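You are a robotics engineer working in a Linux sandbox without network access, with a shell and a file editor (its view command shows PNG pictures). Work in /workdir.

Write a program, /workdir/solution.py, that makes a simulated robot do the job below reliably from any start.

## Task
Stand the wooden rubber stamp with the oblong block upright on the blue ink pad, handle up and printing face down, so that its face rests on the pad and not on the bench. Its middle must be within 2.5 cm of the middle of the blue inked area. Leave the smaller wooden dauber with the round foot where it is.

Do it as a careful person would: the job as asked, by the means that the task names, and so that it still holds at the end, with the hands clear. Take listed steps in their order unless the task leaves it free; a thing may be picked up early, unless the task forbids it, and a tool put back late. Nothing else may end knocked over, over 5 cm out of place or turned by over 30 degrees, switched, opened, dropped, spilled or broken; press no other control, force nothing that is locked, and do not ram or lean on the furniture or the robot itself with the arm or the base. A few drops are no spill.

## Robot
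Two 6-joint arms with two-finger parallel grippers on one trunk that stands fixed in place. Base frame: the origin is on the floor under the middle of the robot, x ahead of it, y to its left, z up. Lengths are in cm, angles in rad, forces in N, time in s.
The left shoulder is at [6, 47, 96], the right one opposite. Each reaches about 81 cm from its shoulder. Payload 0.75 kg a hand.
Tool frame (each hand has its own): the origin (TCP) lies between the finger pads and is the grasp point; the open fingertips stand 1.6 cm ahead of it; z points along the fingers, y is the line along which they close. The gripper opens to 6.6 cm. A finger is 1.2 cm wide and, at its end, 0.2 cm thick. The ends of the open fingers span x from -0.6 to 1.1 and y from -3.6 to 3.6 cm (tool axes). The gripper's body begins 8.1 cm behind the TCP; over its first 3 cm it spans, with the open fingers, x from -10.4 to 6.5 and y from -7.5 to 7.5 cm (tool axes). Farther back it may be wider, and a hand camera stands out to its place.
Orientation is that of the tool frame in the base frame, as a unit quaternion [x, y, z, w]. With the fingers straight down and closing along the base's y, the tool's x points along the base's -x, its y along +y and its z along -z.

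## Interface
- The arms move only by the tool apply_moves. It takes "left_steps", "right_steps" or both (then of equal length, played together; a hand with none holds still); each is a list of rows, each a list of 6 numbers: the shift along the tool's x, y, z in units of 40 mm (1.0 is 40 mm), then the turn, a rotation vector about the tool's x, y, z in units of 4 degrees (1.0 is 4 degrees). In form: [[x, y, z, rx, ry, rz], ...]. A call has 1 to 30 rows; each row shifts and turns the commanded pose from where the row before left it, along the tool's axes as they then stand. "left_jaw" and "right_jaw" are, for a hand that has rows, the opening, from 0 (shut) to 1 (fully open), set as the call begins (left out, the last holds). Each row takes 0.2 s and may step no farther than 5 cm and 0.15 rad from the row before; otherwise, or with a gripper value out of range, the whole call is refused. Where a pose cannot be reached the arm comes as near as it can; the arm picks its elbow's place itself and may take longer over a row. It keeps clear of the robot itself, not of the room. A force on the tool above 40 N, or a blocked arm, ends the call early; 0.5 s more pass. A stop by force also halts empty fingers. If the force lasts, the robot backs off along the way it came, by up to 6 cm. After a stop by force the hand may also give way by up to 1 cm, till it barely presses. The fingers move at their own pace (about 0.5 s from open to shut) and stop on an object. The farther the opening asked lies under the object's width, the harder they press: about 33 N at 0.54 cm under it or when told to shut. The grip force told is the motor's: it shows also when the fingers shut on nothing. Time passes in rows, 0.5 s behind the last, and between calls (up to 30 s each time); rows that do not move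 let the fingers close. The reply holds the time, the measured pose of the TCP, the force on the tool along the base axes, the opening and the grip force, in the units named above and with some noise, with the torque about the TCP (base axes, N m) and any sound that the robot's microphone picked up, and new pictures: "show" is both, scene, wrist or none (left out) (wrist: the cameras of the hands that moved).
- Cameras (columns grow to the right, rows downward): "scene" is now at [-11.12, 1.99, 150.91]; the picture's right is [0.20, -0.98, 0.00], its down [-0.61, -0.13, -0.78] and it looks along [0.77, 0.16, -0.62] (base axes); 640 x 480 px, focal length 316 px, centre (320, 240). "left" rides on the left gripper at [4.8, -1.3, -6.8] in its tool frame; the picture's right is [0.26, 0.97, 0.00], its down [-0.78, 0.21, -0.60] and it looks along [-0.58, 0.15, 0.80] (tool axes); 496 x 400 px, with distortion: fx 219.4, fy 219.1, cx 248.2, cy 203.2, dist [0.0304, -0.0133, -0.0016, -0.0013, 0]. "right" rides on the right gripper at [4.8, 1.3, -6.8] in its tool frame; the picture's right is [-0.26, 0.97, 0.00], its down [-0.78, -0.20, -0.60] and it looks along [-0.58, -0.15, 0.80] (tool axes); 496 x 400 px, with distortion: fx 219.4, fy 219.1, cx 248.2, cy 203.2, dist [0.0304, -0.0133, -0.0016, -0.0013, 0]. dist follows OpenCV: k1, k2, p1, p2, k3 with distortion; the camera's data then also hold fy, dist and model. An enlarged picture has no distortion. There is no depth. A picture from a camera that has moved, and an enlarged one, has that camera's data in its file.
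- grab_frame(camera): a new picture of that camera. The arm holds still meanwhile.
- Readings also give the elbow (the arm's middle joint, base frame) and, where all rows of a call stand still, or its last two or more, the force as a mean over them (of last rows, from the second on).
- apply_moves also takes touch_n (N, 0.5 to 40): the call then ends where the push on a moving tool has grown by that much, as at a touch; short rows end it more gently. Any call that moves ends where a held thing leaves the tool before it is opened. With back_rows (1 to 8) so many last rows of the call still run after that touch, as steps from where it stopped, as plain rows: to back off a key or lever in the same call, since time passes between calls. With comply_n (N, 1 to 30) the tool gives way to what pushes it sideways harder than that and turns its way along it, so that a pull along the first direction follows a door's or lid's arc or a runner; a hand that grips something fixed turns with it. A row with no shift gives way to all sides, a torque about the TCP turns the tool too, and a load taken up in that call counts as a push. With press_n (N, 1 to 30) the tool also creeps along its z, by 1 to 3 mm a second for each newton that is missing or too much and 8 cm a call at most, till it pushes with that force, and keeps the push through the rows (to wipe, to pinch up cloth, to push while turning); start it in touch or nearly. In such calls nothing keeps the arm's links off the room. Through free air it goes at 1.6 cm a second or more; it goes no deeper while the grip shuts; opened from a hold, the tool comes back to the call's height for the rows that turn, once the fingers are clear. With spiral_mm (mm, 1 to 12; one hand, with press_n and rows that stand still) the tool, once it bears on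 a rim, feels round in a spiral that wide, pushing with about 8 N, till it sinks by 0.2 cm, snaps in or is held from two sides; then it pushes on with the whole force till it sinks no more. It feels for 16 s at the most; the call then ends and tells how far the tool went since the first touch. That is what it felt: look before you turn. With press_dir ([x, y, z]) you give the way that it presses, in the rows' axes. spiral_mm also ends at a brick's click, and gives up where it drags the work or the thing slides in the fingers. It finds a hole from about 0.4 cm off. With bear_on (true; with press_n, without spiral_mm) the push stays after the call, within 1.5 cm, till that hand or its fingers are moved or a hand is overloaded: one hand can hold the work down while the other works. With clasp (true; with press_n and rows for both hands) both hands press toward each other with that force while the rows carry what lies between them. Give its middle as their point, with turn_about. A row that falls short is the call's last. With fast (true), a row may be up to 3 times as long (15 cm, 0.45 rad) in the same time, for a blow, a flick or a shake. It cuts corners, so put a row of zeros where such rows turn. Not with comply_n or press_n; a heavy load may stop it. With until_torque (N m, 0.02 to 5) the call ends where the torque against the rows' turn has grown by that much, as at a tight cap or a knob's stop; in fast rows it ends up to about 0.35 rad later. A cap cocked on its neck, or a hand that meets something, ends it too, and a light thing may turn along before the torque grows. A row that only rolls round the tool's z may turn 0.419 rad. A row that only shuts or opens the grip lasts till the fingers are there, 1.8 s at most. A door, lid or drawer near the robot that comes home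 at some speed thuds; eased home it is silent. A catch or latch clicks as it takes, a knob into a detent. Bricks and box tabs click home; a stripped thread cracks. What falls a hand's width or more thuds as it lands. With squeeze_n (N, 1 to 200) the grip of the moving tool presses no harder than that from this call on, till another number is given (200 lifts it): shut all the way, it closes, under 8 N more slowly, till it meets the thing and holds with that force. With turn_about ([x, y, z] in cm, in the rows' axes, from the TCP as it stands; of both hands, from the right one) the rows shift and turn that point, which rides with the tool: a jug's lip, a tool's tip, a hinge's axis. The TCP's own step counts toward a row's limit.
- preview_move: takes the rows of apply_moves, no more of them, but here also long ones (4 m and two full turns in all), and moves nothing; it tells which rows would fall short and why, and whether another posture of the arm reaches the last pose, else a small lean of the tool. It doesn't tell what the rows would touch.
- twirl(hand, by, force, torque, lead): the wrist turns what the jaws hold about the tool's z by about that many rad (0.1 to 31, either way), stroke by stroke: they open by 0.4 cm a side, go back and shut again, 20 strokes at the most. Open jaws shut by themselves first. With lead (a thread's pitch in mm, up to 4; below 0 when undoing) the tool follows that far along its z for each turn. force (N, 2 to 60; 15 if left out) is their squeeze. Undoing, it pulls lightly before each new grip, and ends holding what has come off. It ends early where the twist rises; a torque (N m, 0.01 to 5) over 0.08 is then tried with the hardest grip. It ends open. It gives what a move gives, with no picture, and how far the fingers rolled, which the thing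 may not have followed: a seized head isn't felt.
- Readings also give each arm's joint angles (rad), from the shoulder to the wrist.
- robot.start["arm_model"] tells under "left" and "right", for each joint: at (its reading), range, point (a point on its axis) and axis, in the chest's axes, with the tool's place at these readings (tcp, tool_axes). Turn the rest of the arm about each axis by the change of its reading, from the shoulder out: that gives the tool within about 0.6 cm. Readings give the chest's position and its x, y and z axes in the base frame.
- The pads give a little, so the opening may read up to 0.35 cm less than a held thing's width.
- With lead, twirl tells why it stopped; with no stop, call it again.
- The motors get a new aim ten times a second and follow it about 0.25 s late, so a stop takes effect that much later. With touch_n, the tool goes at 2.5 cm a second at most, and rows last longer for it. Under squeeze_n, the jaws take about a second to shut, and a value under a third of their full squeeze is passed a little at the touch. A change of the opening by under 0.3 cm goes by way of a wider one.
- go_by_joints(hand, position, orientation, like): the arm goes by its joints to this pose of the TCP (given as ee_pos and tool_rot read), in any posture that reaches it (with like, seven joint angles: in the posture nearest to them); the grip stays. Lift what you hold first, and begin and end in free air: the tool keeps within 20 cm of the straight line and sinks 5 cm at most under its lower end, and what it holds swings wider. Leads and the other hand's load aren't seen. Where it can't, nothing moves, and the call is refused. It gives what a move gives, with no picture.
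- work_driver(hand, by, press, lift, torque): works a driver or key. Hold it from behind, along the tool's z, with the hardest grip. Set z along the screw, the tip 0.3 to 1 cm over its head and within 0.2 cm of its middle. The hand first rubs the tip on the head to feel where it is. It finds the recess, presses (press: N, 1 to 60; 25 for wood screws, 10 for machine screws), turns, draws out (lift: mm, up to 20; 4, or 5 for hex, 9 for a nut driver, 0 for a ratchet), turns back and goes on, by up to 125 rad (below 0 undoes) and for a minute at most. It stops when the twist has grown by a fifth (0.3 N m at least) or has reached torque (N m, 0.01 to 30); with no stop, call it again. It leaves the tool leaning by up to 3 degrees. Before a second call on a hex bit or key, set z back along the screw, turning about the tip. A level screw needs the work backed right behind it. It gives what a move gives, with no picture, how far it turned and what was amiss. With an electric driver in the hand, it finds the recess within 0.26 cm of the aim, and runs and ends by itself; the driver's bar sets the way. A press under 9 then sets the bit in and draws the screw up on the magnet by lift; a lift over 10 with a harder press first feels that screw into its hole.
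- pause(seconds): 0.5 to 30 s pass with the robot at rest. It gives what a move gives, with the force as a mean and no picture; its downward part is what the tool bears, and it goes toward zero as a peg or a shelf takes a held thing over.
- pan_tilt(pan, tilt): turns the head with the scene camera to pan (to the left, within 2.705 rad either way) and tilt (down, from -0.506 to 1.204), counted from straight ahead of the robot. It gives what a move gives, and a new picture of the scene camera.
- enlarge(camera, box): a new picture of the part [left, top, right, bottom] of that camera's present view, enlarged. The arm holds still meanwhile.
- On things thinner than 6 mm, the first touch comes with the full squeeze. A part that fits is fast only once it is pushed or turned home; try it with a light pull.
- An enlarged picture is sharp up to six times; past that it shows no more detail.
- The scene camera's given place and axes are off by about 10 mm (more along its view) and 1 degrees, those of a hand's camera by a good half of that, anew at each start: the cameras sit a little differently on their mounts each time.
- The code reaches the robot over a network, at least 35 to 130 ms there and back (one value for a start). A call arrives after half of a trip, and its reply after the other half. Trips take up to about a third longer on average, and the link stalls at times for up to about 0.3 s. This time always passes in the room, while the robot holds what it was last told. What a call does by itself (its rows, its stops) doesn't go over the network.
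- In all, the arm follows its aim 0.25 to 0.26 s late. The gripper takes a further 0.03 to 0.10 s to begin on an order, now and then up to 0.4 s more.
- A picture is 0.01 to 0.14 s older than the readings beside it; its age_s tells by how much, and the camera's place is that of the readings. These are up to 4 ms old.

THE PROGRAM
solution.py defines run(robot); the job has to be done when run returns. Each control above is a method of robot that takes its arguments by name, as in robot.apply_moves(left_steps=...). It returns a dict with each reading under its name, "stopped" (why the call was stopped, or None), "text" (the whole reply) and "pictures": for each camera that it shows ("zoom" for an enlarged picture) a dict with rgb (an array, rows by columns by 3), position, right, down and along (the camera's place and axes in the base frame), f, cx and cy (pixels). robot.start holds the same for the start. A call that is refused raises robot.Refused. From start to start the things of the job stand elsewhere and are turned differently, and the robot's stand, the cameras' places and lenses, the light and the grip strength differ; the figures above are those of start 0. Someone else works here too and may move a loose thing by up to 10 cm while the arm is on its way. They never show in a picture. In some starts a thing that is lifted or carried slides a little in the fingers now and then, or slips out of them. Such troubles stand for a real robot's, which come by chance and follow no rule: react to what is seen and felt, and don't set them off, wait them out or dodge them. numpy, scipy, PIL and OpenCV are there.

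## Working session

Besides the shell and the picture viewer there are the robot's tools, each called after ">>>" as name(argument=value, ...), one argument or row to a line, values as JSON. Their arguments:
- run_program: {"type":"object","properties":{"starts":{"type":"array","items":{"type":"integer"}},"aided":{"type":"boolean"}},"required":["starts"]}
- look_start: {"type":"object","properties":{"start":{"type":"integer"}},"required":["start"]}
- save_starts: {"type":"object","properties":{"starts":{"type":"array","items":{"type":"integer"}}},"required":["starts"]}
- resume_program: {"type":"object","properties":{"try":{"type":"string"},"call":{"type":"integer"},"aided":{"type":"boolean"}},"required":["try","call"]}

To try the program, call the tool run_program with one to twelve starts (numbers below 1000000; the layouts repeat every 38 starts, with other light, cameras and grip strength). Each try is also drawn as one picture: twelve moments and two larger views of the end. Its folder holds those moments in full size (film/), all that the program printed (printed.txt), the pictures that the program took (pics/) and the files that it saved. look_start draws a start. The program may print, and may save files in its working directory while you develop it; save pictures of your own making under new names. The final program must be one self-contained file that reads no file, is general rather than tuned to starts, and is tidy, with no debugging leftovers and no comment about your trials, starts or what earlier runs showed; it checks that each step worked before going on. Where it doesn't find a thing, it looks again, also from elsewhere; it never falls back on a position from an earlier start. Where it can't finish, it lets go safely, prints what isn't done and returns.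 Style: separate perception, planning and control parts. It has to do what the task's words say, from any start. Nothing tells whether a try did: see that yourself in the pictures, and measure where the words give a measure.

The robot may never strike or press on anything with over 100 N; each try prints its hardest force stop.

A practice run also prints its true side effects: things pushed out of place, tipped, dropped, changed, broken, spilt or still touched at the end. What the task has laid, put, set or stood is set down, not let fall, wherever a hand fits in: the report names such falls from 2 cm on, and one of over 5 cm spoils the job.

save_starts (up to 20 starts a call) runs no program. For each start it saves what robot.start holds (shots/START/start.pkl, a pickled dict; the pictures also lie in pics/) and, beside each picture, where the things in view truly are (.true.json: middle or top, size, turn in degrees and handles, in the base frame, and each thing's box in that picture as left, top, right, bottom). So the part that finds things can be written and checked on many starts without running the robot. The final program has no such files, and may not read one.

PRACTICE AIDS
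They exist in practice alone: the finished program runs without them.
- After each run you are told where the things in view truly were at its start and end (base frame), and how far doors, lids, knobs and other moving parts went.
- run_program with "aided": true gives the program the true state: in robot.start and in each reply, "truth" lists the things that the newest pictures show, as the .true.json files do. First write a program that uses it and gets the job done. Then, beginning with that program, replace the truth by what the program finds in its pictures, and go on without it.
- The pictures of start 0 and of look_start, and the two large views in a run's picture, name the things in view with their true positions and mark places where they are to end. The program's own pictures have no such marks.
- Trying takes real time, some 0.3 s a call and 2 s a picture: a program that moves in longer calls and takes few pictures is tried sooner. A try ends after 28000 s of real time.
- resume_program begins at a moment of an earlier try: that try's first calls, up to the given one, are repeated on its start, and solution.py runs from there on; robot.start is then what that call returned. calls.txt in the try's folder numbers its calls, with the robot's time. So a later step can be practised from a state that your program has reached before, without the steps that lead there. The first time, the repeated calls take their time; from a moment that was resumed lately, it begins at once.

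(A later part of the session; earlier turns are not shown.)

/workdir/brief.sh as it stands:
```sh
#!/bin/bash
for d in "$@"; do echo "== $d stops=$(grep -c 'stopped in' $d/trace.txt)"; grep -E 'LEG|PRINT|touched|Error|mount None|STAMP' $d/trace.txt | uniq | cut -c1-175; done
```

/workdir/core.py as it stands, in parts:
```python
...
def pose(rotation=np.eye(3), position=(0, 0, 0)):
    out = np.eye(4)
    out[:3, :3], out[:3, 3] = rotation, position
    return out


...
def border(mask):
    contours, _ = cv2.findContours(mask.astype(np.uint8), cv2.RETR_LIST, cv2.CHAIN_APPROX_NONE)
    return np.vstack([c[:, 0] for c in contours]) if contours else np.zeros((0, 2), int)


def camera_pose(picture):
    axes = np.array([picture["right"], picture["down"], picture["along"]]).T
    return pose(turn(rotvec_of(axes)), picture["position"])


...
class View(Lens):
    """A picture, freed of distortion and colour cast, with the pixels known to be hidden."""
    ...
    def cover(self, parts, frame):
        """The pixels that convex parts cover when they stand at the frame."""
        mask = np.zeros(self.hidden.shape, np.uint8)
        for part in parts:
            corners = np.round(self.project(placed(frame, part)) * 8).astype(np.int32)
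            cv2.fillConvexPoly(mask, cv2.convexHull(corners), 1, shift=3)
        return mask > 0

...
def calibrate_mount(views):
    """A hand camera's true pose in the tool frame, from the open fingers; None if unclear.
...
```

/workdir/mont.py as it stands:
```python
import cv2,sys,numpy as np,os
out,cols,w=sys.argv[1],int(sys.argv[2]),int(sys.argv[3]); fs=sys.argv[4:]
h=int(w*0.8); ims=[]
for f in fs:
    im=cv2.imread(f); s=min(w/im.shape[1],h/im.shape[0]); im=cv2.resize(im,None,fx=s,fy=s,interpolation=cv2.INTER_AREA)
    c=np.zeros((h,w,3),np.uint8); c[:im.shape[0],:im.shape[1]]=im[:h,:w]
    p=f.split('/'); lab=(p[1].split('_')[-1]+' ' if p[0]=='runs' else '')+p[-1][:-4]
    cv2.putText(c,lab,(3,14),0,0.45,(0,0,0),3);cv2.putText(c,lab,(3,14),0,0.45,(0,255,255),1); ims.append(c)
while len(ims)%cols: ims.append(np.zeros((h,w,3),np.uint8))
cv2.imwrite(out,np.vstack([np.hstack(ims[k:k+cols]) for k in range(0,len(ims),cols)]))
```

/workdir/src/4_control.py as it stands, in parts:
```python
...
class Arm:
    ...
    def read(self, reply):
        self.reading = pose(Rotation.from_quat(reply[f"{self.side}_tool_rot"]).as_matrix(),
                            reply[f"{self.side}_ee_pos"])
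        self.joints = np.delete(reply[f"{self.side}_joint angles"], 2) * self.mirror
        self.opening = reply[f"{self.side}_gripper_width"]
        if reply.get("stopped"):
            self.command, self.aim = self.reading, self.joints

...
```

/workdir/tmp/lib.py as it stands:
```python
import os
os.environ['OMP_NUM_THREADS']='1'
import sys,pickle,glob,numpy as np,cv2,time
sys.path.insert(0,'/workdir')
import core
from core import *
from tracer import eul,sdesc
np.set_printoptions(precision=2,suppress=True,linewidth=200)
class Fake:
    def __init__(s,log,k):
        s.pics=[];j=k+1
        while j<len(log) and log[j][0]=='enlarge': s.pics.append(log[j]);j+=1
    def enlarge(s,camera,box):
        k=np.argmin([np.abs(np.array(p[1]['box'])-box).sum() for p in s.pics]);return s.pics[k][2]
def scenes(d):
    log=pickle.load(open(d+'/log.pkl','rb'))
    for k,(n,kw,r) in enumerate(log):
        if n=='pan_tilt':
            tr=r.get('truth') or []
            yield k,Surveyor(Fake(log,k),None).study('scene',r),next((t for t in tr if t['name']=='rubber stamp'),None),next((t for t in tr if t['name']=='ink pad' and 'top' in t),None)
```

```bash
cd /workdir && grep -vE 'track|slack' runs/020_start56/trace.txt | cut -c1-170 | sed -n 1,75p
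```

```text
      #1 ANCHOR None
      TRUE stamp [69.1, -1.0, 86.6] 0.0 89 84.9
      TRUE pad [66.8, 16.8, 86.4] -148.0
      #2 t4.4 l rows15 p[42.05, 32.07, 109.65] F[14 -8  8] w6.59/0 
        err [ 0.05  0.07 -0.35] dq [ 3  2  9  1 -7  3] way [1 0 1 0 0 1] lag [ 0 36 -3  3  5  1]
      #4 t7.1 l rows10 p[37.82, 45.88, 110.36] F[13 -2  8] w6.59/0 
        err [-0.18 -0.12  0.36] dq [-2 -6 -4 -2  8 -1] way [1 0 1 0 0 1] lag [-3 30 -7  1 13  0]
  mount [-0.5   0.03  0.59]
      #6 t8.8 l rows5 p[35.92, 48.07, 109.92] F[13 -1  6] w6.59/0 
        err [-0.08  0.07 -0.08] dq [ 2 -2  4  0 -1 -1] way [1 0 1 0 1 1] lag [ 0 28 -3  1  1 -1]
      #7 ANCHOR None
      #8 t14.1 r rows19 p[42.06, -32.0, 109.6] F[17  7  9] w6.59/0 
        err [ 0.06  0.   -0.4 ] dq [-3  2 11  2 -9 -5] way [0 0 1 1 0 0] lag [ 0 36 -1  0  3 -3]
      #10 t16.8 r rows10 p[37.86, -46.05, 110.38] F[13  1  9] w6.59/0 
        err [-0.14 -0.05  0.38] dq [-2 -8 -2 -1  3  5] way [0 0 1 1 0 0] lag [-1 28 -3 -1  6  2]
  mount [ 0.62  0.69 -1.14]
      #12 t18.5 r rows5 p[36.12, -47.92, 110.13] F[14  0  7] w6.59/0 
        err [0.12 0.08 0.13] dq [ 5  2 -4 -2 -1 -1] way [0 0 1 1 1 0] lag [ 3 30 -7 -3  1  1]
  pad match 0.981 [66.64 18.29 88.51] yaw -147
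  STAMP match 0.897 mid [69.08  0.41 88.74] yaw 1 tilt 90 roll 0
  planner 1937 relays [0.6s]
  LEG right block cost 9.1 (grasp 2.0) open 4.2 [66.03 -2.94 89.55] az21 dip38 roll-0 -> relay [61.81 -4.24 89.55] az30 dip38 roll0 [0.6s]
  -- hover
      #18 t28.0 r rows27 p[58.52, -5.77, 95.58] F[-15 -16   0] w4.22/0 
        err [-0.15 -0.   -1.13] dq [ 3 17 -2  2 13 -3] way [1 1 0 0 0 1] lag [ 0 15  0  4 19 -5]
  LEG right block cost 7.4 (grasp 1.5) open 4.2 [66.37 -2.79 90.03] az16 dip35 roll-0 -> relay [63.22 -4.14 90.03] az45 dip35 roll-0 [0.5s]
  -- approach
      #20 t30.1 r rows4 p[58.52, -5.65, 95.63] F[-7 -8  3] w4.22/0 
      #21 t33.9 r rows16 p[65.33, -5.8, 90.07] F[-18 -16   5] w4.22/0 
        err [-0.14  0.02  0.03] dq [ -2  -6  12   9 -15  -9] way [0 1 0 0 0 1] lag [  1   9  11  13   4 -13]
      #23 t35.3 r rows3 p[65.2, -5.39, 91.2] F[-13 -13  -2] w4.22/0 
        err [ 0.16 -0.11  0.13] dq [ -4   2  -8  15   4 -15] way [1 0 0 1 1 0] lag [ -4  32   3  12   5 -14]
      #25 t37.4 r rows7 p[66.5, -4.86, 88.31] F[-22 -22   4] w4.22/0 
        err [-0.27 -0.02 -0.29] dq [  3  -6  21 -20  -8  21] way [0 1 0 1 1 0] lag [ 5  4 24 -7 -4  7]
      #27 t38.9 r rows3 p[67.03, -4.77, 88.89] F[-25 -23   4] w4.22/0 
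        err [ 0.06 -0.07  0.04] dq [-2  2 -6  4  3 -1] way [0 1 0 1 1 0] lag [ 3  6 18 -3  0  6]
      #29 t40.4 r rows4 p[67.46, -4.39, 87.68] F[-22 -22   4] w4.22/0 
        err [0.09 0.12 0.17] dq [  1   6 -14   5   4 -24] way [1 1 0 0 1 0] lag [ -3  12   3  18   3 -18]
  -- take
      #31 t42.2 r rows4 p[67.5, -4.37, 87.7] F[-22 -22   5] w1.59/30 
      TRUE stamp [68.3, -0.4, 86.6] 18.0 90 84.9
      #32 t44.0 r rows6 p[67.6, -4.26, 88.78] F[18 16 -8] w1.59/30 
      TRUE stamp [68.4, -0.3, 87.7] 18.0 90 86.0
        err [-0.15 -0.08 -2.33] dq [ 2 36 -9 -5  7  5] way [1 0 0 0 1 0] lag [ -1  56  -6  13  10 -13]
      #33 t45.5 r rows5 p[67.72, -4.15, 90.64] F[22 22 -8] w1.59/30 
      TRUE stamp [68.6, -0.2, 89.7] 18.0 89 87.9
        err [-0.05 -0.03 -0.56] dq [ 0  8  0 -2 -2  2] way [1 0 0 0 1 0] lag [ -1  56  -6  11   8 -11]
  -- carry
    held#34 match 0.936 pinch [ 0.28 -0.1   0.06] twist [ 0.08  0.12 -0.28]
    placement relay cost 5.3 [63.42 -3.8  89.98] az45 dip35 roll0; stamp mid [63.    0.   88.74] yaw 45 tilt 90 roll 0
      #35 t50.8 r rows22 p[64.23, -5.18, 90.64] F[27 14 -7] w1.59/30 
      TRUE stamp [63.3, -1.2, 89.4] 45.0 89 87.8
        err [-0.21 -0.07 -0.52] dq [  1   2   3 -19   5  32] way [0 0 1 1 0 0] lag [  3  56  -3 -23   9  21]
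    held#36 match 0.933 pinch [ 0.25 -0.08  0.1 ] twist [ 0.05  0.13 -0.22]
    placement relay cost 5.3 [63.4  -3.85 89.98] az45 dip35 roll1; stamp mid [63.    0.   88.74] yaw 45 tilt 90 roll -0
      #37 t52.7 r rows6 p[64.39, -5.57, 90.43] F[-1  0  3] w1.59/30 
      TRUE stamp [63.4, -1.6, 89.2] 47.0 90 87.5
        err [ 0.01 -0.05  0.33] dq [ -1  -7   5   7  -5 -13] way [0 1 1 1 0 0] lag [  2   5   2 -15   4   8]
    held#38 match 0.931 pinch [ 0.23 -0.09  0.09] twist [ 0.04  0.11 -0.17]
    placement relay cost 5.4 [63.39 -3.85 89.96] az45 dip35 roll1; stamp mid [63.    0.   88.74] yaw 45 tilt 90 roll 0
  -- set_down
      #39 t54.5 r rows5 p[64.32, -5.57, 88.99] F[-5 -3  6] w1.59/30 
      TRUE stamp [63.3, -1.6, 87.8] 47.0 90 86.1
        err [-0.05 -0.06 -0.29] dq [-1  4  0 -4  2  5] way [0 1 1 1 0 0] lag [  1   9   2 -19   6  13]
      #40 t55.7 r rows3 p[64.33, -5.56, 88.71] F[-3  0  6] w1.59/30 
      TRUE stamp [63.3, -1.5, 87.5] 47.0 90 85.8
        err [-0.04 -0.05  0.03] dq [ -1   0  -3 -14   8  15] way [0 1 1 1 0 0] lag [  0   8  -1 -24  14  24]
      #41 t56.9 r rows3 p[64.33, -5.54, 88.4] F[-4 -2  5] w1.59/29 
      TRUE stamp [63.3, -1.5, 87.2] 47.0 90 85.5
      #42 t58.1 r rows3 p[64.3, -5.56, 88.19] F[2 0 2] w1.59/30 
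      TRUE stamp [63.3, -1.6, 87.0] 47.0 90 85.3
      #43 t59.3 r rows3 p[64.33, -5.58, 88.09] F[4 2 4] w1.59/30 
      TRUE stamp [63.3, -1.5, 86.9] 47.0 90 85.2
      #44 t60.5 r rows3 p[64.31, -5.64, 87.79] F[-18 -10   7] w1.59/30 
      TRUE stamp [63.3, -1.6, 86.6] 46.0 90 84.9
```

>>> run_program(
  starts=[135,173,132,128,117,130,141,145,146,133,126,151],
  aided=true,
)

```text
start 135: the program ran to its end; ended at 219 s after 137 calls; force stops 0; side effects: none; picture: runs/021_start135/film.png
truly, at the start (base frame, cm): rubber stamp middle [68.0, -4.4, 87.1], turned -5.0 degrees; ink pad top [59.0, -4.7, 86.4], turned -62.0 degrees
truly, at the end (base frame, cm): rubber stamp middle [58.3, -5.3, 90.3], turned -64.0 degrees; ink pad top [58.5, -4.4, 86.4], turned -58.0 degrees
truly, parts that move: vice jaw slides from 0 (shut) to 80 (open) mm: -0 at the start, -0 to -0 on the way, -0 at the end; vice screw bar turns from 0 (shut) to 200 (open) degrees: -0 at the start, -0 to -0 on the way, -0 at the end
Starting over: the stamp is not where it was.
Done: the stamp stands on the pad, 1.0 cm from the middle of the ink.

start 173: the program ran to its end; ended at 152 s after 106 calls; force stops 0; side effects: none; picture: runs/021_start173/film.png
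truly, at the start (base frame, cm): rubber stamp middle [68.0, -4.4, 87.1], turned -5.0 degrees; ink pad top [59.0, -4.7, 86.4], turned -62.0 degrees; ink pad middle [62.2, -3.0, 85.8], turned -62.0 degrees
truly, at the end (base frame, cm): rubber stamp middle [58.4, -4.6, 90.3], turned -60.0 degrees; ink pad top [58.9, -4.5, 86.4], turned -60.0 degrees
truly, parts that move: vice jaw slides from 0 (shut) to 80 (open) mm: -0 at the start, -0 to -0 on the way, -0 at the end; vice screw bar turns from 0 (shut) to 200 (open) degrees: -0 at the start, -0 to -0 on the way, -0 at the end
Done: the stamp stands on the pad, 0.2 cm from the middle of the ink.

start 132: the program ran to its end; ended at 166 s after 109 calls; force stops 3, the hardest at 40 N; side effects: none; picture: runs/021_start132/film.png
truly, at the start (base frame, cm): rubber stamp middle [69.1, -0.9, 86.6], turned 0.0 degrees; ink pad top [66.8, 16.9, 86.4], turned -147.0 degrees
truly, at the end (base frame, cm): rubber stamp middle [66.4, 16.8, 90.3], turned -133.0 degrees; ink pad top [66.8, 16.9, 86.4], turned -148.0 degrees
Done: the stamp stands on the pad, 0.1 cm from the middle of the ink.

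start 128: the program ran to its end; ended at 191 s after 129 calls; force stops 0; side effects: none; picture: runs/021_start128/film.png
truly, at the start (base frame, cm): rubber stamp middle [56.6, -4.5, 87.6], turned -1.0 degrees; ink pad top [56.8, -2.0, 86.4], turned -12.0 degrees; surface plate middle [57.6, -26.0, 86.5], turned -90.0 degrees; ink pad middle [57.6, 1.5, 85.8], turned -12.0 degrees
truly, at the end (base frame, cm): rubber stamp middle [56.9, 0.2, 90.3], turned -173.0 degrees; ink pad top [57.4, -0.2, 86.4], turned 1.0 degrees; surface plate middle [57.6, -26.0, 86.5], turned -90.0 degrees
truly, parts that move: pulse button slides from 0 (shut) to 4 (open) mm: -0 at the start, -0 to -0 on the way, -0 at the end
Starting over: the stamp is not where it was.
Starting over: the stamp is not where it was.
Done: the stamp stands on the pad, 0.5 cm from the middle of the ink.

start 117: the program ran to its end; ended at 83 s after 52 calls; force stops 0; side effects: none; picture: runs/021_start117/film.png
truly, at the start (base frame, cm): rubber stamp middle [61.2, 6.1, 86.6], turned 18.0 degrees; ink pad top [68.4, 17.5, 86.4], turned 174.0 degrees
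truly, at the end (base frame, cm): rubber stamp middle [67.6, 17.2, 90.3], turned -100.0 degrees; ink pad top [67.7, 17.4, 86.4], turned 177.0 degrees
Done: the stamp stands on the pad, 0.2 cm from the middle of the ink.

start 130: the program ran to its end; ended at 154 s after 111 calls; force stops 0; side effects: none; picture: runs/021_start130/film.png
truly, at the start (base frame, cm): rubber stamp middle [58.0, -13.2, 86.8], turned -4.0 degrees; ink pad top [52.1, -3.9, 86.4], turned -129.0 degrees; ink pad middle [54.9, -6.2, 85.8], turned -129.0 degrees; surface plate middle [58.4, -26.0, 86.5], turned -90.0 degrees
truly, at the end (base frame, cm): rubber stamp middle [52.5, -2.5, 90.3], turned -114.0 degrees; ink pad top [52.1, -3.9, 86.4], turned -129.0 degrees; surface plate middle [58.4, -26.0, 86.5], turned -90.0 degrees
truly, parts that move: vice jaw slides from 0 (shut) to 80 (open) mm: -0 at the start, -0 to -0 on the way, -0 at the end; vice screw bar turns from 0 (shut) to 200 (open) degrees: -0 at the start, -0 to -0 on the way, -0 at the end
Done: the stamp stands on the pad, 1.6 cm from the middle of the ink.

start 141: the program ran to its end; ended at 79 s after 52 calls; force stops 0; side effects: none; picture: runs/021_start141/film.png
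truly, at the start (base frame, cm): rubber stamp middle [61.6, -4.9, 86.6], turned -4.0 degrees; ink pad top [63.2, 7.4, 86.4], turned 105.0 degrees; surface plate middle [63.0, -17.2, 86.5], turned -90.0 degrees; ink pad middle [59.7, 6.5, 85.8], turned 105.0 degrees
truly, at the end (base frame, cm): rubber stamp middle [63.0, 7.3, 90.3], turned -93.0 degrees; ink pad top [63.2, 7.4, 86.4], turned 105.0 degrees
Done: the stamp stands on the pad, 0.1 cm from the middle of the ink.

start 145: the program ran to its end; ended at 132 s after 83 calls; force stops 0; side effects: none; picture: runs/021_start145/film.png
truly, at the start (base frame, cm): rubber stamp middle [62.0, -3.7, 86.6], turned 0.0 degrees; ink pad top [68.7, 14.1, 86.4], turned 156.0 degrees
truly, at the end (base frame, cm): rubber stamp middle [69.0, 14.3, 90.3], turned -9.0 degrees; ink pad top [68.7, 14.1, 86.4], turned 156.0 degrees; surface plate middle [63.0, -23.8, 86.5], turned -90.0 degrees
truly, parts that move: press ram slides from 0 (shut) to 45 (open) mm: -0 at the start, -0 to -0 on the way, -0 at the end; demagnetizer switch turns from 0 (shut) to 60 (open) degrees: 0 at the start, 0 to 0 on the way, 0 at the end
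Starting over: stopped in row 21 (left hand): the held thing left the tool; the commanded pose is now the measured one.
Done: the stamp stands on the pad, 0.9 cm from the middle of the ink.

start 146: the program ran to its end; ended at 281 s after 183 calls; force stops 1, the hardest at 40 N; side effects: none; picture: runs/021_start146/film.png
truly, at the start (base frame, cm): rubber stamp middle [59.1, -2.1, 86.6], turned -15.0 degrees; ink pad top [56.4, 6.3, 86.4], turned 8.0 degrees; ink pad middle [55.9, 9.8, 85.8], turned 8.0 degrees; surface plate middle [59.9, -16.0, 86.5], turned -90.0 degrees
truly, at the end (base frame, cm): rubber stamp middle [56.3, 6.6, 90.3], turned 22.0 degrees; ink pad top [56.4, 6.3, 86.4], turned 8.0 degrees
truly, parts that move: pulse button slides from 0 (shut) to 4 (open) mm: -0 at the start, -0 to -0 on the way, -0 at the end; demagnetizer switch turns from 0 (shut) to 60 (open) degrees: 0 at the start, 0 to 0 on the way, 0 at the end
Starting over: the hand does not see the pad where it was.
Starting over: stopped in row 15 (left hand): the held thing left the tool; the commanded pose is now the measured one.
Starting over: the stamp sits oddly in the fingers.
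Done: the stamp stands on the pad, 0.5 cm from the middle of the ink.

start 133: the program ran to its end; ended at 147 s after 99 calls; force stops 0; side effects: none; picture: runs/021_start133/film.png
truly, at the start (base frame, cm): rubber stamp middle [61.8, -1.6, 86.8], turned 4.0 degrees; ink pad top [56.3, 1.9, 86.4], turned -87.0 degrees; ink pad middle [59.9, 2.0, 85.8], turned -87.0 degrees; surface plate middle [63.0, -22.3, 86.5], turned -90.0 degrees
truly, at the end (base frame, cm): rubber stamp middle [56.0, 1.7, 90.3], turned -72.0 degrees; ink pad top [56.3, 1.9, 86.4], turned -87.0 degrees; surface plate middle [63.0, -22.3, 86.5], turned -90.0 degrees
truly, parts that move: vice jaw slides from 0 (shut) to 80 (open) mm: -0 at the start, -0 to -0 on the way, -0 at the end; vice screw bar turns from 0 (shut) to 200 (open) degrees: -0 at the start, -0 to -0 on the way, -0 at the end
Done: the stamp stands on the pad, 0.2 cm from the middle of the ink.

start 126: the program ran to its end; ended at 144 s after 102 calls; force stops 0; side effects: none; picture: runs/021_start126/film.png
truly, at the start (base frame, cm): rubber stamp middle [58.2, -11.0, 86.6], turned 0.0 degrees; ink pad top [58.1, 9.3, 86.4], turned -163.0 degrees; ink pad middle [59.2, 5.9, 85.8], turned -163.0 degrees
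truly, at the end (base frame, cm): rubber stamp middle [57.4, 9.5, 90.3], turned -147.0 degrees; ink pad top [58.1, 9.3, 86.4], turned -163.0 degrees; surface plate middle [59.2, -31.0, 86.5], turned -90.0 degrees
Done: the stamp stands on the pad, 0.5 cm from the middle of the ink.

start 151: the program ran to its end; ended at 138 s after 92 calls; force stops 0; side effects: none; picture: runs/021_start151/film.png
truly, at the start (base frame, cm): rubber stamp middle [67.0, -3.4, 86.6], turned 0.0 degrees; ink pad top [66.2, 18.3, 86.4], turned 153.0 degrees
truly, at the end (base frame, cm): rubber stamp middle [66.2, 18.3, 90.3], turned -61.0 degrees; ink pad top [66.2, 18.3, 86.4], turned 153.0 degrees
truly, parts that move: pulse button slides from 0 (shut) to 4 (open) mm: -0 at the start, -0 to -0 on the way, -0 at the end
Done: the stamp stands on the pad, 0.2 cm from the middle of the ink.
```

```bash
cd /workdir && for r in 145 146; do echo == $r; grep -vE '        err|slack' runs/021_start$r/trace.txt | grep -B2 -A22 -e '-- take' | cut -c1-190 | awk '/-- break_off|-- set_down/{s=1} /-- take/{s=0} !s'; ./brief.sh runs/021_start$r; done
```

```text
== 145
      #25 t38.9 l rows4 p[62.35, -0.77, 87.79] F[-8  7  5] w5.21/0 
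    track#26 stamp match 0.909 at [ 0.32 -0.08  0.63] jump [ 0.02 -0.1  -0.18] twist [-0.74  1.12 -1.25]
  -- take
      #27 t40.6 l rows4 p[62.32, -0.85, 87.76] F[-15   9   5] w2.93/33 
      TRUE stamp [63.2, -4.2, 86.6] 19.0 89 84.9
      #28 t42.9 l rows6 p[62.29, -1.08, 88.63] F[16 -9 -9] w2.93/34 
      TRUE stamp [63.2, -4.4, 87.2] 20.0 86 85.3
      #29 t44.4 l rows5 p[62.37, -1.24, 90.56] F[-2  0 -8] w2.93/33 
      TRUE stamp [63.3, -4.6, 89.2] 20.0 87 87.4
      #30 t45.6 l rows3 p[62.4, -1.29, 90.71] F[ 8 -5 -8] w2.93/32 
      TRUE stamp [63.3, -4.7, 89.3] 20.0 88 87.5
  -- carry
    held#31 match 0.903 pinch [-0.06  0.06  1.38] twist [-4.65  6.34 -7.4 ]
    placement PAD cost 1.8 [67.79 13.6  92.08] az-5 dip47 roll129; stamp mid [68.73 13.43 88.78] yaw -49 tilt 0 roll -0
      #32 t50.5 l rows26 p[62.15, 7.86, 97.28] F[-14  11  -1] w0.00/24 ['stopped in row 21 (left hand): the held thing left the tool; the commanded pose is now the measured one']
      TRUE stamp [69.2, 12.1, 88.2] -114.0 97 84.7
PRINT Starting over: stopped in row 21 (left hand): the held thing left the tool; the commanded pose is now the measured one.
  -- take
      #57 t86.0 l rows4 p[70.13, 15.56, 89.46] F[ 6 -1  4] w3.00/33 
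      TRUE stamp [69.5, 11.8, 88.3] -112.0 99 84.6
      #58 t87.8 l rows6 p[70.18, 15.51, 92.16] F[35 -9 -6] w3.00/33 
      TRUE stamp [69.6, 11.7, 91.0] -98.0 99 87.3
      #59 t89.0 l rows3 p[70.23, 15.55, 92.52] F[-2  0 -9] w3.00/33 
      TRUE stamp [69.7, 11.8, 91.3] -97.0 99 87.6
  -- carry
      TRUE stamp [69.7, 11.7, 91.3] -97.0 99 87.6
    held#60 match 0.968 pinch [-0.13  0.1   1.69] twist [-3.68  1.27 -2.86]
    placement PAD cost 0.0 [67.33 14.55 92.52] az-54 dip27 roll151; stamp mid [68.08 13.28 89.39] yaw -10 tilt 0 roll -0
      #61 t95.8 l rows30 p[64.95, 15.08, 97.41] F[26 -7 -4] w2.93/33 
      TRUE stamp [67.2, 12.8, 96.0] -93.0 86 93.4
      #62 t101.8 l rows27 p[59.09, 16.23, 99.32] F[12 -5 -6] w2.93/33 
      TRUE stamp [59.3, 13.8, 96.1] -14.0 8 92.0
      TRUE stamp [59.2, 13.8, 96.1] -14.0 8 92.0
    held#63 match 0.974 pinch [-0.06  0.07  1.74] twist [-2.39  1.21 -3.3 ]
    track#63 pad match 0.984 at [ -3.69 -11.43  10.97] jump [-0.12 -1.52 -0.88] twist [ 5.65  0.32 -2.19]
    placement PAD cost 0.1 [67.22 14.52 92.56] az-52 dip29 roll155; stamp mid [68.08 13.28 89.39] yaw -10 tilt 0 roll -0
      #64 t105.2 l rows13 p[68.46, 16.52, 96.88] F[-22   7   0] w2.93/33 
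      TRUE stamp [68.9, 14.5, 93.4] -9.0 4 89.4
    held#65 match 0.972 pinch [-0.05  0.07  1.75] twist [-0.11  0.02 -0.09]
    placement PAD cost 0.0 [67.2  14.52 92.56] az-52 dip29 roll155; stamp mid [68.08 13.28 89.39] yaw -10 tilt 0 roll 0
== runs/021_start145 stops=2
  STAMP match 0.894 mid [62.09 -4.48 85.1 ] yaw -1 tilt 90 roll -0
  LEG left knob cost 5.0 (grasp 3.1) open 5.2 [61.79 -1.79 85.77] az-51 dip38 roll-0 -> PAD [68.03 13.26 91.48] az1 dip38 roll126 [1.0s]
  LEG left knob cost 5.5 (grasp 3.1) open 5.2 [61.77 -1.76 85.74] az-51 dip35 roll-0 -> PAD [68.04 13.29 91.5 ] az-2 dip39 roll124 [1.0s]
PRINT Starting over: stopped in row 21 (left hand): the held thing left the tool; the commanded pose is now the measured one.
  STAMP match 0.690 mid [68.68 11.28 87.37] yaw -23 tilt 96 roll -84
  LEG left knob cost 7.0 (grasp 4.5) open 5.2 [69.28 14.15 87.89] az-68 dip32 roll-0 -> PAD [67.51 14.09 92.19] az-65 dip33 roll123 [0.3s]
  LEG left knob cost 17.0 (grasp 11.2) open 4.3 [69.08 14.01 87.91] az-58 dip35 roll30 -> PAD [67.32 14.04 91.98] az-51 dip24 roll147 [0.3s]
    touched at -0.09
  STAMP match 0.911 mid [69.51 13.72 88.81] yaw 172 tilt 0 roll 0
PRINT Done: the stamp stands on the pad, 0.9 cm from the middle of the ink.
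== 146
      TRUE stamp [59.3, -2.2, 86.6] -16.0 89 84.9
    track#36 stamp match 0.825 at [0.28 0.1  0.87] jump [-0.    0.09  0.02] twist [ 2.85  3.29 -1.54]
  -- take
      #37 t56.7 l rows4 p[60.99, 0.11, 86.79] F[-22  12   4] w3.08/23 
      TRUE stamp [60.3, -2.5, 86.8] -12.0 92 84.8
      #38 t58.5 l rows6 p[61.07, 0.07, 87.84] F[11 -8 -7] w3.08/24 
      TRUE stamp [60.5, -2.6, 87.9] -12.0 92 85.9
      #39 t60.0 l rows5 p[61.27, -0.02, 89.85] F[ 3 -2 -9] w3.08/23 
      TRUE stamp [60.6, -2.7, 90.0] -12.0 93 88.0
  -- carry
    held#40 match 0.920 pinch [-0.12  0.73  1.12] twist [ 29.86  14.35 -19.69]
    placement PAD cost 1.7 [56.74  5.85 91.56] az14 dip23 roll131; stamp mid [57.98  5.53 89.26] yaw -6 tilt 3 roll -2
      #41 t67.4 l rows28 p[56.69, 15.05, 96.19] F[ 1 -1  5] w3.08/23 
      TRUE stamp [56.6, 13.4, 94.2] -39.0 13 89.6
    held#42 match 0.838 pinch [-0.1   0.76  1.39] twist [-0.    0.02  0.04]
    track#42 pad match 0.849 at [-13.21  -1.55   4.4 ] jump [0.14 0.16 1.07] twist [ 8.39 17.74 20.79]
PRINT Starting over: the hand does not see the pad where it was.
  -- take
      #82 t128.7 l rows4 p[58.7, 27.97, 86.67] F[ 9 -9 17] w2.61/23 
      TRUE stamp [59.3, 26.7, 86.6] 96.0 89 84.9
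      #83 t130.4 l rows6 p[58.27, 28.4, 88.13] F[15 -9 -8] w2.61/23 
      TRUE stamp [59.0, 27.2, 88.1] 96.0 90 86.4
      #84 t132.0 l rows5 p[58.47, 28.33, 90.13] F[12 -9 -7] w2.61/22 
      TRUE stamp [59.1, 27.0, 90.1] 94.0 90 88.3
  -- carry
    held#85 match 0.932 pinch [0.51 0.69 1.12] twist [-0.03  0.13  0.02]
    placement PAD cost 0.0 [58.11  6.92 91.98] az-72 dip49 roll-180; stamp mid [57.8   5.64 89.18] yaw -162 tilt 0 roll 0
      #86 t135.6 l rows30 p[58.63, 28.8, 94.52] F[ 8 -2  3] w0.00/17 ['stopped in row 15 (left hand): the held thing left the tool; the commanded pose is now the measured one']
      TRUE stamp [59.0, 24.4, 86.6] 95.0 89 84.9
PRINT Starting over: stopped in row 15 (left hand): the held thing left the tool; the commanded pose is now the measured one.
  -- take
      #109 t171.5 l rows4 p[56.62, 26.3, 87.39] F[-4  0  0] w2.69/0 ['stops so far: 1, the hardest at 40 N', 'stopped in row 1 (left hand): the force on the tool passed its limit at 40 N (th
      TRUE stamp [59.4, 24.3, 86.6] 94.0 89 84.9
      #110 t172.8 l rows4 p[56.57, 26.29, 87.41] F[-6  0  0] w1.64/23 ['stops so far: 1, the hardest at 40 N']
      TRUE stamp [59.4, 24.2, 86.6] 94.0 89 84.9
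      #111 t174.6 l rows6 p[57.03, 26.02, 89.89] F[16  0 -7] w1.64/23 ['stops so far: 1, the hardest at 40 N']
      TRUE stamp [59.9, 24.0, 89.3] 94.0 86 87.4
      #112 t176.0 l rows4 p[57.11, 25.98, 90.78] F[15 -1 -6] w1.64/23 ['stops so far: 1, the hardest at 40 N']
      TRUE stamp [60.0, 23.9, 90.2] 94.0 85 88.3
  -- carry
    held#113 match 0.623 pinch [0.26 0.43 0.85] twist [-0.07  0.1   0.1 ]
    placement relay cost 3.7 [58.05 22.85 86.38] az15 dip42 roll-0; stamp mid [60.   27.   85.45] yaw 15 tilt 90 roll -0
      #114 t183.5 l rows30 p[56.05, 27.41, 92.59] F[ 3 -1  6] w1.60/23 ['stops so far: 1, the hardest at 40 N']
      TRUE stamp [58.0, 29.6, 92.5] 180.0 82 89.7
      #115 t185.7 l rows8 p[57.14, 24.72, 90.93] F[ 1 -1  5] w1.60/23 ['stops so far: 1, the hardest at 40 N']
      TRUE stamp [58.3, 27.0, 90.8] -170.0 89 89.1
    held#116 match 0.613 pinch [0.25 0.45 0.84] twist [ 0.05  0.03 -0.04]
PRINT Starting over: the stamp sits oddly in the fingers.
  -- take
      #155 t239.1 l rows4 p[59.54, 27.32, 87.32] F[ 4  5 16] w2.69/22 ['stops so far: 1, the hardest at 40 N']
      TRUE stamp [59.3, 25.8, 86.6] -170.0 90 84.9
      #156 t240.9 l rows6 p[59.68, 26.72, 89.43] F[16 -2 -6] w2.69/23 ['stops so far: 1, the hardest at 40 N']
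      TRUE stamp [59.5, 25.1, 88.7] -171.0 90 86.9
      #157 t242.2 l rows4 p[59.78, 26.67, 90.65] F[19 -3 -6] w2.65/23 ['stops so far: 1, the hardest at 40 N']
      TRUE stamp [59.6, 25.1, 89.9] -171.0 90 88.1
  -- carry
    held#158 match 0.963 pinch [0.51 0.63 1.26] twist [ 0.01  0.16 -0.01]
    placement PAD cost 0.0 [58.03  7.03 91.99] az-72 dip45 roll-180; stamp mid [57.81  5.64 89.17] yaw -162 tilt 0 roll 0
      #159 t249.0 l rows30 p[58.05, 17.71, 95.0] F[-18   7   0] w2.65/23 ['stops so far: 1, the hardest at 40 N']
      TRUE stamp [58.4, 17.2, 93.3] 0.0 25 88.4
      #160 t252.0 l rows12 p[57.72, 16.07, 97.19] F[ 1  0 -8] w2.65/23 ['stops so far: 1, the hardest at 40 N']
      TRUE stamp [57.7, 15.5, 95.5] 21.0 9 91.1
    held#161 match 0.949 pinch [0.75 0.44 0.47] twist [ 1.89  5.   -3.76]
    track#161 pad match 0.923 at [-2.2   4.74 14.2 ] jump [-1.36  1.05 -0.81] twist [-0.72 -3.74 -0.97]
    placement PAD cost 0.3 [57.95  6.62 91.35] az-70 dip50 roll-178; stamp mid [57.81  5.64 89.17] yaw -157 tilt 0 roll 0
      #162 t254.8 l rows10 p[56.2, 7.13, 93.52] F[-12   9   0] w2.65/23 ['stops so far: 1, the hardest at 40 N']
      TRUE stamp [56.2, 6.6, 91.9] 21.0 4 87.8
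    held#163 match 0.966 pinch [0.8  0.42 0.38] twist [-0.05  0.02  0.06]
    placement PAD cost 0.0 [57.94  6.59 91.25] az-70 dip50 roll-178; stamp mid [57.81  5.64 89.17] yaw -157 tilt 0 roll -0
      #164 t256.8 l rows6 p[56.38, 7.11, 94.36] F[-18  10  -1] w2.65/23 ['stops so far: 1, the hardest at 40 N']
      TRUE stamp [56.4, 6.6, 92.8] 21.0 5 88.6
== runs/021_start146 stops=3
  mount None
  STAMP match 0.876 mid [60.61 -2.91 85.46] yaw -15 tilt 90 roll 0
  LEG left knob cost 6.4 (grasp 3.1) open 5.2 [61.02 -0.28 86.17] az-65 dip42 roll0 -> PAD [57.75  6.37 91.79] az-93 dip35 roll128 [0.7s]
  LEG left knob cost 5.8 (grasp 3.1) open 5.2 [61.02 -0.28 86.17] az-65 dip42 roll0 -> PAD [57.75  6.37 91.79] az-93 dip35 roll128 [0.7s]
PRINT Starting over: the hand does not see the pad where it was.
    touched at -0.50
  STAMP match 0.923 mid [60.84 25.97 85.49] yaw -261 tilt 90 roll 0
  LEG left knob cost 0.1 (grasp 0.1) open 5.2 [58.33 25.61 86.  ] az4 dip42 roll-0 -> PAD [57.6   6.07 91.72] az-61 dip48 roll-172 [0.6s]
  LEG left knob cost 0.1 (grasp 0.1) open 5.2 [58.33 25.59 86.  ] az9 dip42 roll-0 -> PAD [57.61  6.08 91.72] az-67 dip49 roll-180 [0.6s]
PRINT Starting over: stopped in row 15 (left hand): the held thing left the tool; the commanded pose is now the measured one.
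  STAMP match 0.669 mid [60.47 23.91 85.45] yaw -85 tilt 90 roll 0
  LEG left block cost 3.9 (grasp 0.2) open 4.2 [57.17 26.37 85.97] az-85 dip42 roll0 -> relay [58.16 23.32 85.96] az15 dip42 roll0 [1.2s]
  LEG left block cost 3.9 (grasp 0.2) open 4.2 [57.17 26.37 85.97] az-85 dip42 roll0 -> relay [58.16 23.32 85.96] az15 dip42 roll0 [1.3s]
PRINT Starting over: the stamp sits oddly in the fingers.
    touched at -0.53
  STAMP match 0.777 mid [60.29 25.43 85.5 ] yaw 13 tilt 90 roll 0
  LEG left knob cost 0.1 (grasp 0.1) open 5.2 [59.72 27.87 86.02] az-77 dip46 roll0 -> PAD [57.66  6.11 91.68] az-72 dip45 roll180 [0.6s]
  LEG left knob cost 0.1 (grasp 0.1) open 5.2 [59.72 27.87 86.02] az-77 dip46 roll0 -> PAD [57.66  6.11 91.68] az-72 dip45 roll180 [0.7s]
    touched at 0.21
  STAMP match 0.928 mid [58.03  6.06 89.17] yaw 22 tilt 0 roll -0
PRINT Done: the stamp stands on the pad, 0.5 cm from the middle of the ink.
```

```bash
cd /workdir; ls runs/021_start146 | tr '\n' ' '; grep -E 'mount' runs/021_start146/trace.txt; grep -E 'track#|held#' runs/021_start146/trace.txt | cut -c1-130 | sed -n 1,32p; d=runs/021_start146; python mont.py tmp/m.png 4 420 $(ls $d/ov_*.jpg | awk 'NR==1||NR==2') $d/ov_036.jpg $d/ov_040.jpg $d/ov_042p.jpg $d/ov_081.jpg $d/ov_085.jpg $(ls $d/ov_09*.jpg | head -1) $d/ov_113.jpg $d/ov_116.jpg $d/ov_154.jpg $d/ov_158.jpg
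```

```text
calls.txt film film.png log.pkl ov_025.jpg ov_027.jpg ov_030.jpg ov_032.jpg ov_034.jpg ov_036.jpg ov_040.jpg ov_042.jpg ov_042p.jpg ov_064.jpg ov_066.jpg ov_069.jpg ov_071.jpg ov_073.jpg ov_075.jpg ov_077.jpg ov_079.jpg ov_081.jpg ov_085.jpg ov_095.jpg ov_097.jpg ov_100.jpg ov_102.jpg ov_104.jpg ov_106.jpg ov_108.jpg ov_113.jpg ov_116.jpg ov_137.jpg ov_139.jpg ov_142.jpg ov_144.jpg ov_146.jpg ov_148.jpg ov_150.jpg ov_152.jpg ov_154.jpg ov_158.jpg ov_161.jpg ov_161p.jpg ov_163.jpg ov_165.jpg ov_183.jpg pics printed.txt solution.py trace.txt   mount None
  mount None
  mount None
  mount None
  mount None
  mount [0.32 0.59 0.01]
    track#27 stamp match 0.936 at [ 0.76 -0.73 10.79] jump [ 0.   -0.51 -0.38] twist [ 2.44 -2.54  1.  ]
    track#30 stamp match 0.898 at [1.4  0.27 4.73] jump [-0.11 -0.05 -0.44] twist [ 0.76  0.58 -1.04]
    track#32 stamp match 0.830 at [ 0.62 -0.14  2.3 ] jump [-0.17 -0.02  0.02] twist [ 0.82  1.9  -1.06]
    track#34 stamp match 0.843 at [0.1  0.22 1.09] jump [-0.19  0.19  0.17] twist [1.89 2.54 0.13]
    track#36 stamp match 0.825 at [0.28 0.1  0.87] jump [-0.    0.09  0.02] twist [ 2.85  3.29 -1.54]
    held#40 match 0.920 pinch [-0.12  0.73  1.12] twist [ 29.86  14.35 -19.69]
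    held#42 match 0.838 pinch [-0.1   0.76  1.39] twist [-0.    0.02  0.04]
    track#42 pad match 0.849 at [-13.21  -1.55   4.4 ] jump [0.14 0.16 1.07] twist [ 8.39 17.74 20.79]
    track#66 stamp match 0.894 at [ 1.06  2.76 12.25] jump [0.05 2.91 1.05] twist [-4.92 -0.83 -0.83]
    track#69 stamp match 0.933 at [ 1.83 -0.17  4.11] jump [ 0.14  0.02 -0.6 ] twist [-1.5  -0.6  -0.24]
    track#71 stamp match 0.951 at [0.93 0.08 4.98] jump [-0.15  0.05  0.53] twist [-1.16 -2.58 -0.84]
    track#73 stamp match 0.940 at [0.8  0.11 1.66] jump [-0.24  0.08 -0.23] twist [-1.64 -1.33 -0.23]
    track#75 stamp match 0.929 at [0.75 0.25 0.74] jump [-0.1   0.04 -0.21] twist [-1.17 -0.15 -0.35]
    track#77 stamp match 0.925 at [0.77 0.25 0.7 ] jump [ 0.03  0.01 -0.06] twist [-0.95  0.32 -0.19]
    track#79 stamp match 0.922 at [0.74 0.24 0.75] jump [-0.03  0.01  0.06] twist [-1.1  -0.2  -0.27]
    track#81 stamp match 0.922 at [0.74 0.24 0.74] jump [-0.    0.01 -0.03] twist [-1.11 -0.06 -0.31]
    held#85 match 0.932 pinch [0.51 0.69 1.12] twist [-0.03  0.13  0.02]
    track#97 stamp match 0.850 at [-4.67  2.54 14.73] jump [-3.54 -2.32  1.61] twist [ 0.31 -4.95  0.16]
    track#100 stamp match 0.818 at [0.02 5.87 6.45] jump [ 0.03  0.69 -0.41] twist [2.26 0.74 1.35]
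    track#102 stamp match 0.806 at [-0.01  5.5   6.52] jump [-0.04 -0.13  0.04] twist [1.49 0.89 0.69]
    track#104 stamp match 0.770 at [-0.58  5.31  4.  ] jump [0.02 0.07 0.08] twist [0.14 1.28 0.58]
    track#106 stamp match 0.784 at [-1.4   5.32  2.92] jump [-0.07  0.09  0.18] twist [ 0.38 -0.05  0.32]
    track#108 stamp match 0.789 at [-1.32  5.16  2.86] jump [ 0.01 -0.02  0.02] twist [0.5  0.31 0.34]
    held#113 match 0.623 pinch [0.26 0.43 0.85] twist [-0.07  0.1   0.1 ]
    held#116 match 0.613 pinch [0.25 0.45 0.84] twist [ 0.05  0.03 -0.04]
    track#139 stamp match 0.913 at [ 0.49 -0.32 11.88] jump [ 0.12 -0.38  0.49] twist [ 0.97 -3.43  2.14]
    track#142 stamp match 0.951 at [1.21 0.22 4.84] jump [-0.34  0.31 -0.12] twist [ 1.78 -0.48 -1.52]
    track#144 stamp match 0.950 at [0.58 0.15 2.4 ] jump [-0.27  0.05  0.49] twist [-1.14 -2.08 -0.61]
    track#146 stamp match 0.950 at [0.92 0.03 1.77] jump [ 0.02 -0.02 -0.31] twist [-0.16 -0.16 -0.51]
    track#148 stamp match 0.940 at [ 0.6  -0.18  1.07] jump [-0.04  0.04 -0.06] twist [-0.03  0.66 -0.82]
    track#150 stamp match 0.937 at [ 0.56 -0.21  1.15] jump [0.01 0.03 0.09] twist [ 0.1   0.16 -0.77]
    track#152 stamp match 0.941 at [ 0.69 -0.37  0.95] jump [ 0.02 -0.05 -0.15] twist [ 0.26  0.79 -0.62]
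```

View /workdir/tmp/m.png

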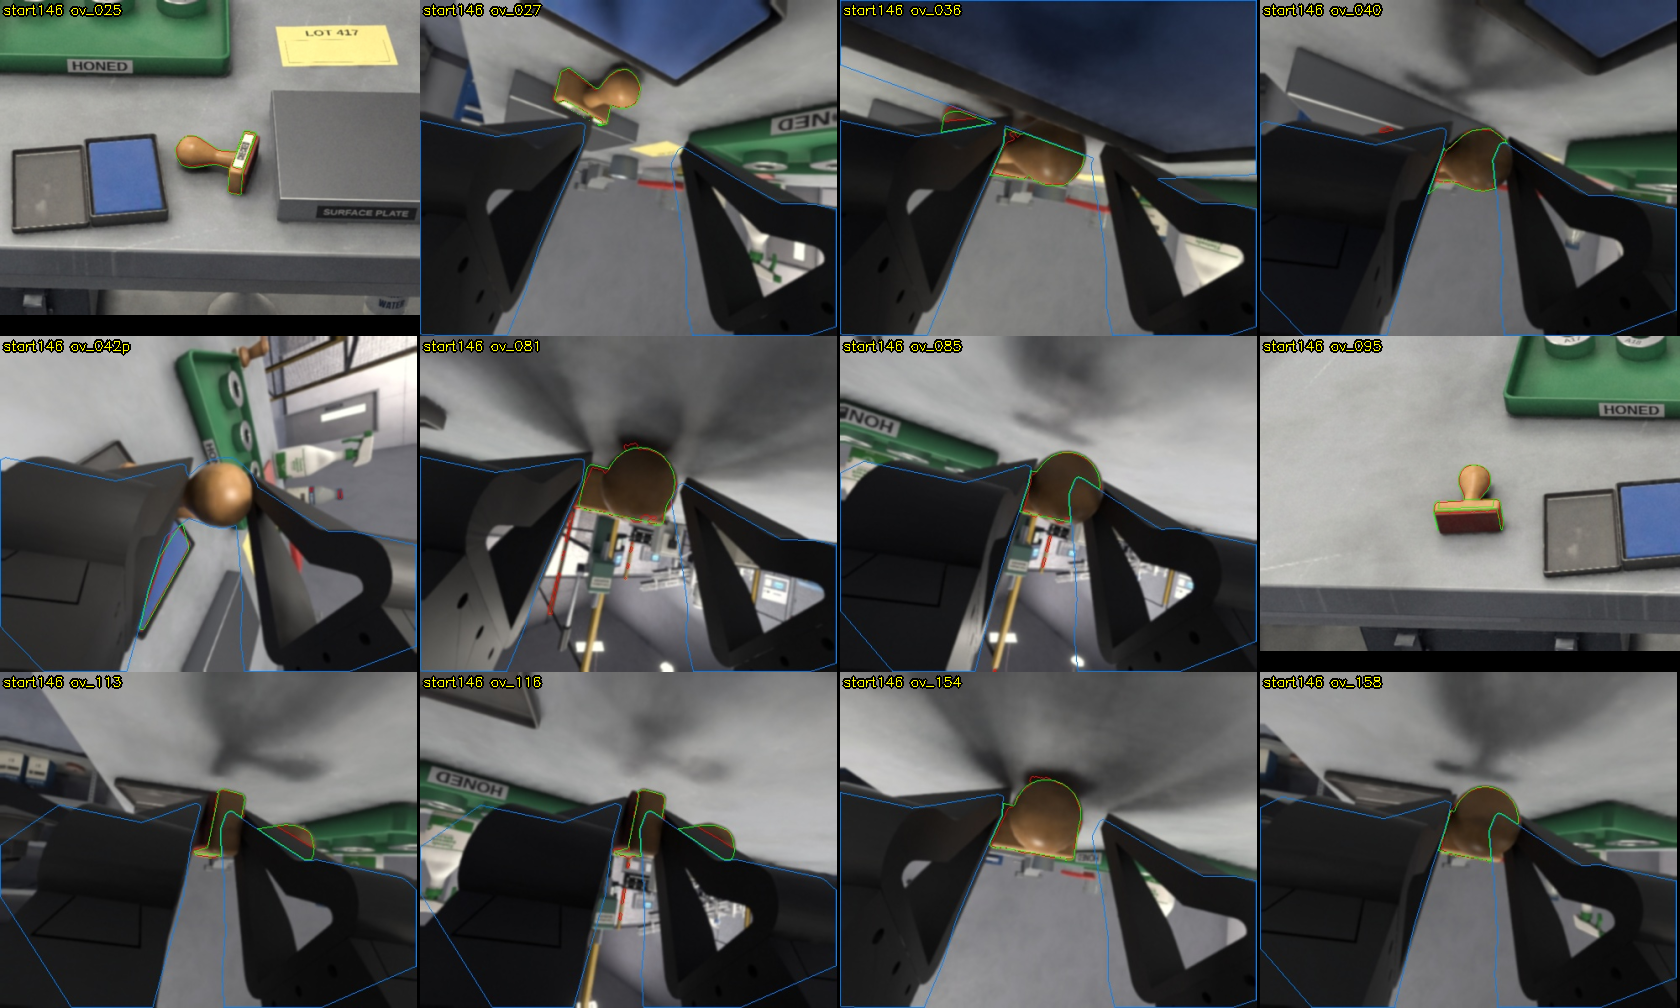

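```bash
cd /workdir && cat > tmp/cal.py <<'E'
exec(open('/workdir/tmp/lib.py').read())
def calviews(d,side):
    log=pickle.load(open(d+'/log.pkl','rb'));st=log[0][2]
    reading=pose(Rotation.from_quat(st[side+'_tool_rot']).as_matrix(),st[side+'_ee_pos']);mount=inv(reading)@camera_pose(st['pictures'][side])
    pics=[st['pictures'][side]]
    for n,kw,r in log:
        if n=='pan_tilt':break
        if n=='grab_frame' and kw['camera']==side: pics.append(r['pictures'][side])
    return [View(p,mount) for p in pics]
REC=[]
fo=core.fit_outline
def spy(view,shape,ends,*a,**k):
    r=fo(view,shape,ends,*a,**k);REC.append((ends,r,np.abs(view.gaps(shape,r,ends)),shape));return r
core.fit_outline=spy
def draw(views,name):
    REC.clear();m=calibrate_mount(views);v=views[0]
    g=np.max([x.image.mean(axis=2) for x in views],axis=0);im=cv2.cvtColor(np.clip(g,0,255).astype(np.uint8),cv2.COLOR_GRAY2BGR)
    ends,r,gaps,shape=min(REC,key=lambda x:x[2].mean());b=border(v.cover(shape.parts,r));im[b[:,1],b[:,0]]=(0,255,0);e=ends.astype(int);im[e[:,1],e[:,0]]=(0,0,255)
    cv2.imwrite(name,cv2.resize(im,None,fx=1.6,fy=1.6,interpolation=cv2.INTER_NEAREST));print(len(views),len(ends),gaps.mean(),np.median(gaps),r[:3,3],m is not None)
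if __name__=='__main__':
    V=calviews(sys.argv[1],sys.argv[2]);draw(V[:3],'tmp/c1.png');draw(V,'tmp/c2.png')
E
python tmp/cal.py runs/021_start146 left; python mont.py tmp/m.png 2 790 tmp/c1.png tmp/c2.png; grep -c 'mount None' runs/0[12]*/trace.txt | grep -v ':0'
```

```text
3 118 0.7582359087693478 0.2772313940881901 [0.31 0.38 0.66] False
7 118 0.7600434657529765 0.2786392314043411 [0.3  0.38 0.67] False
runs/010_start16/trace.txt:2
runs/012_start16/trace.txt:2
runs/012_start8/trace.txt:2
runs/014_start40/trace.txt:5
runs/014_start49/trace.txt:2
runs/021_start146/trace.txt:5
```

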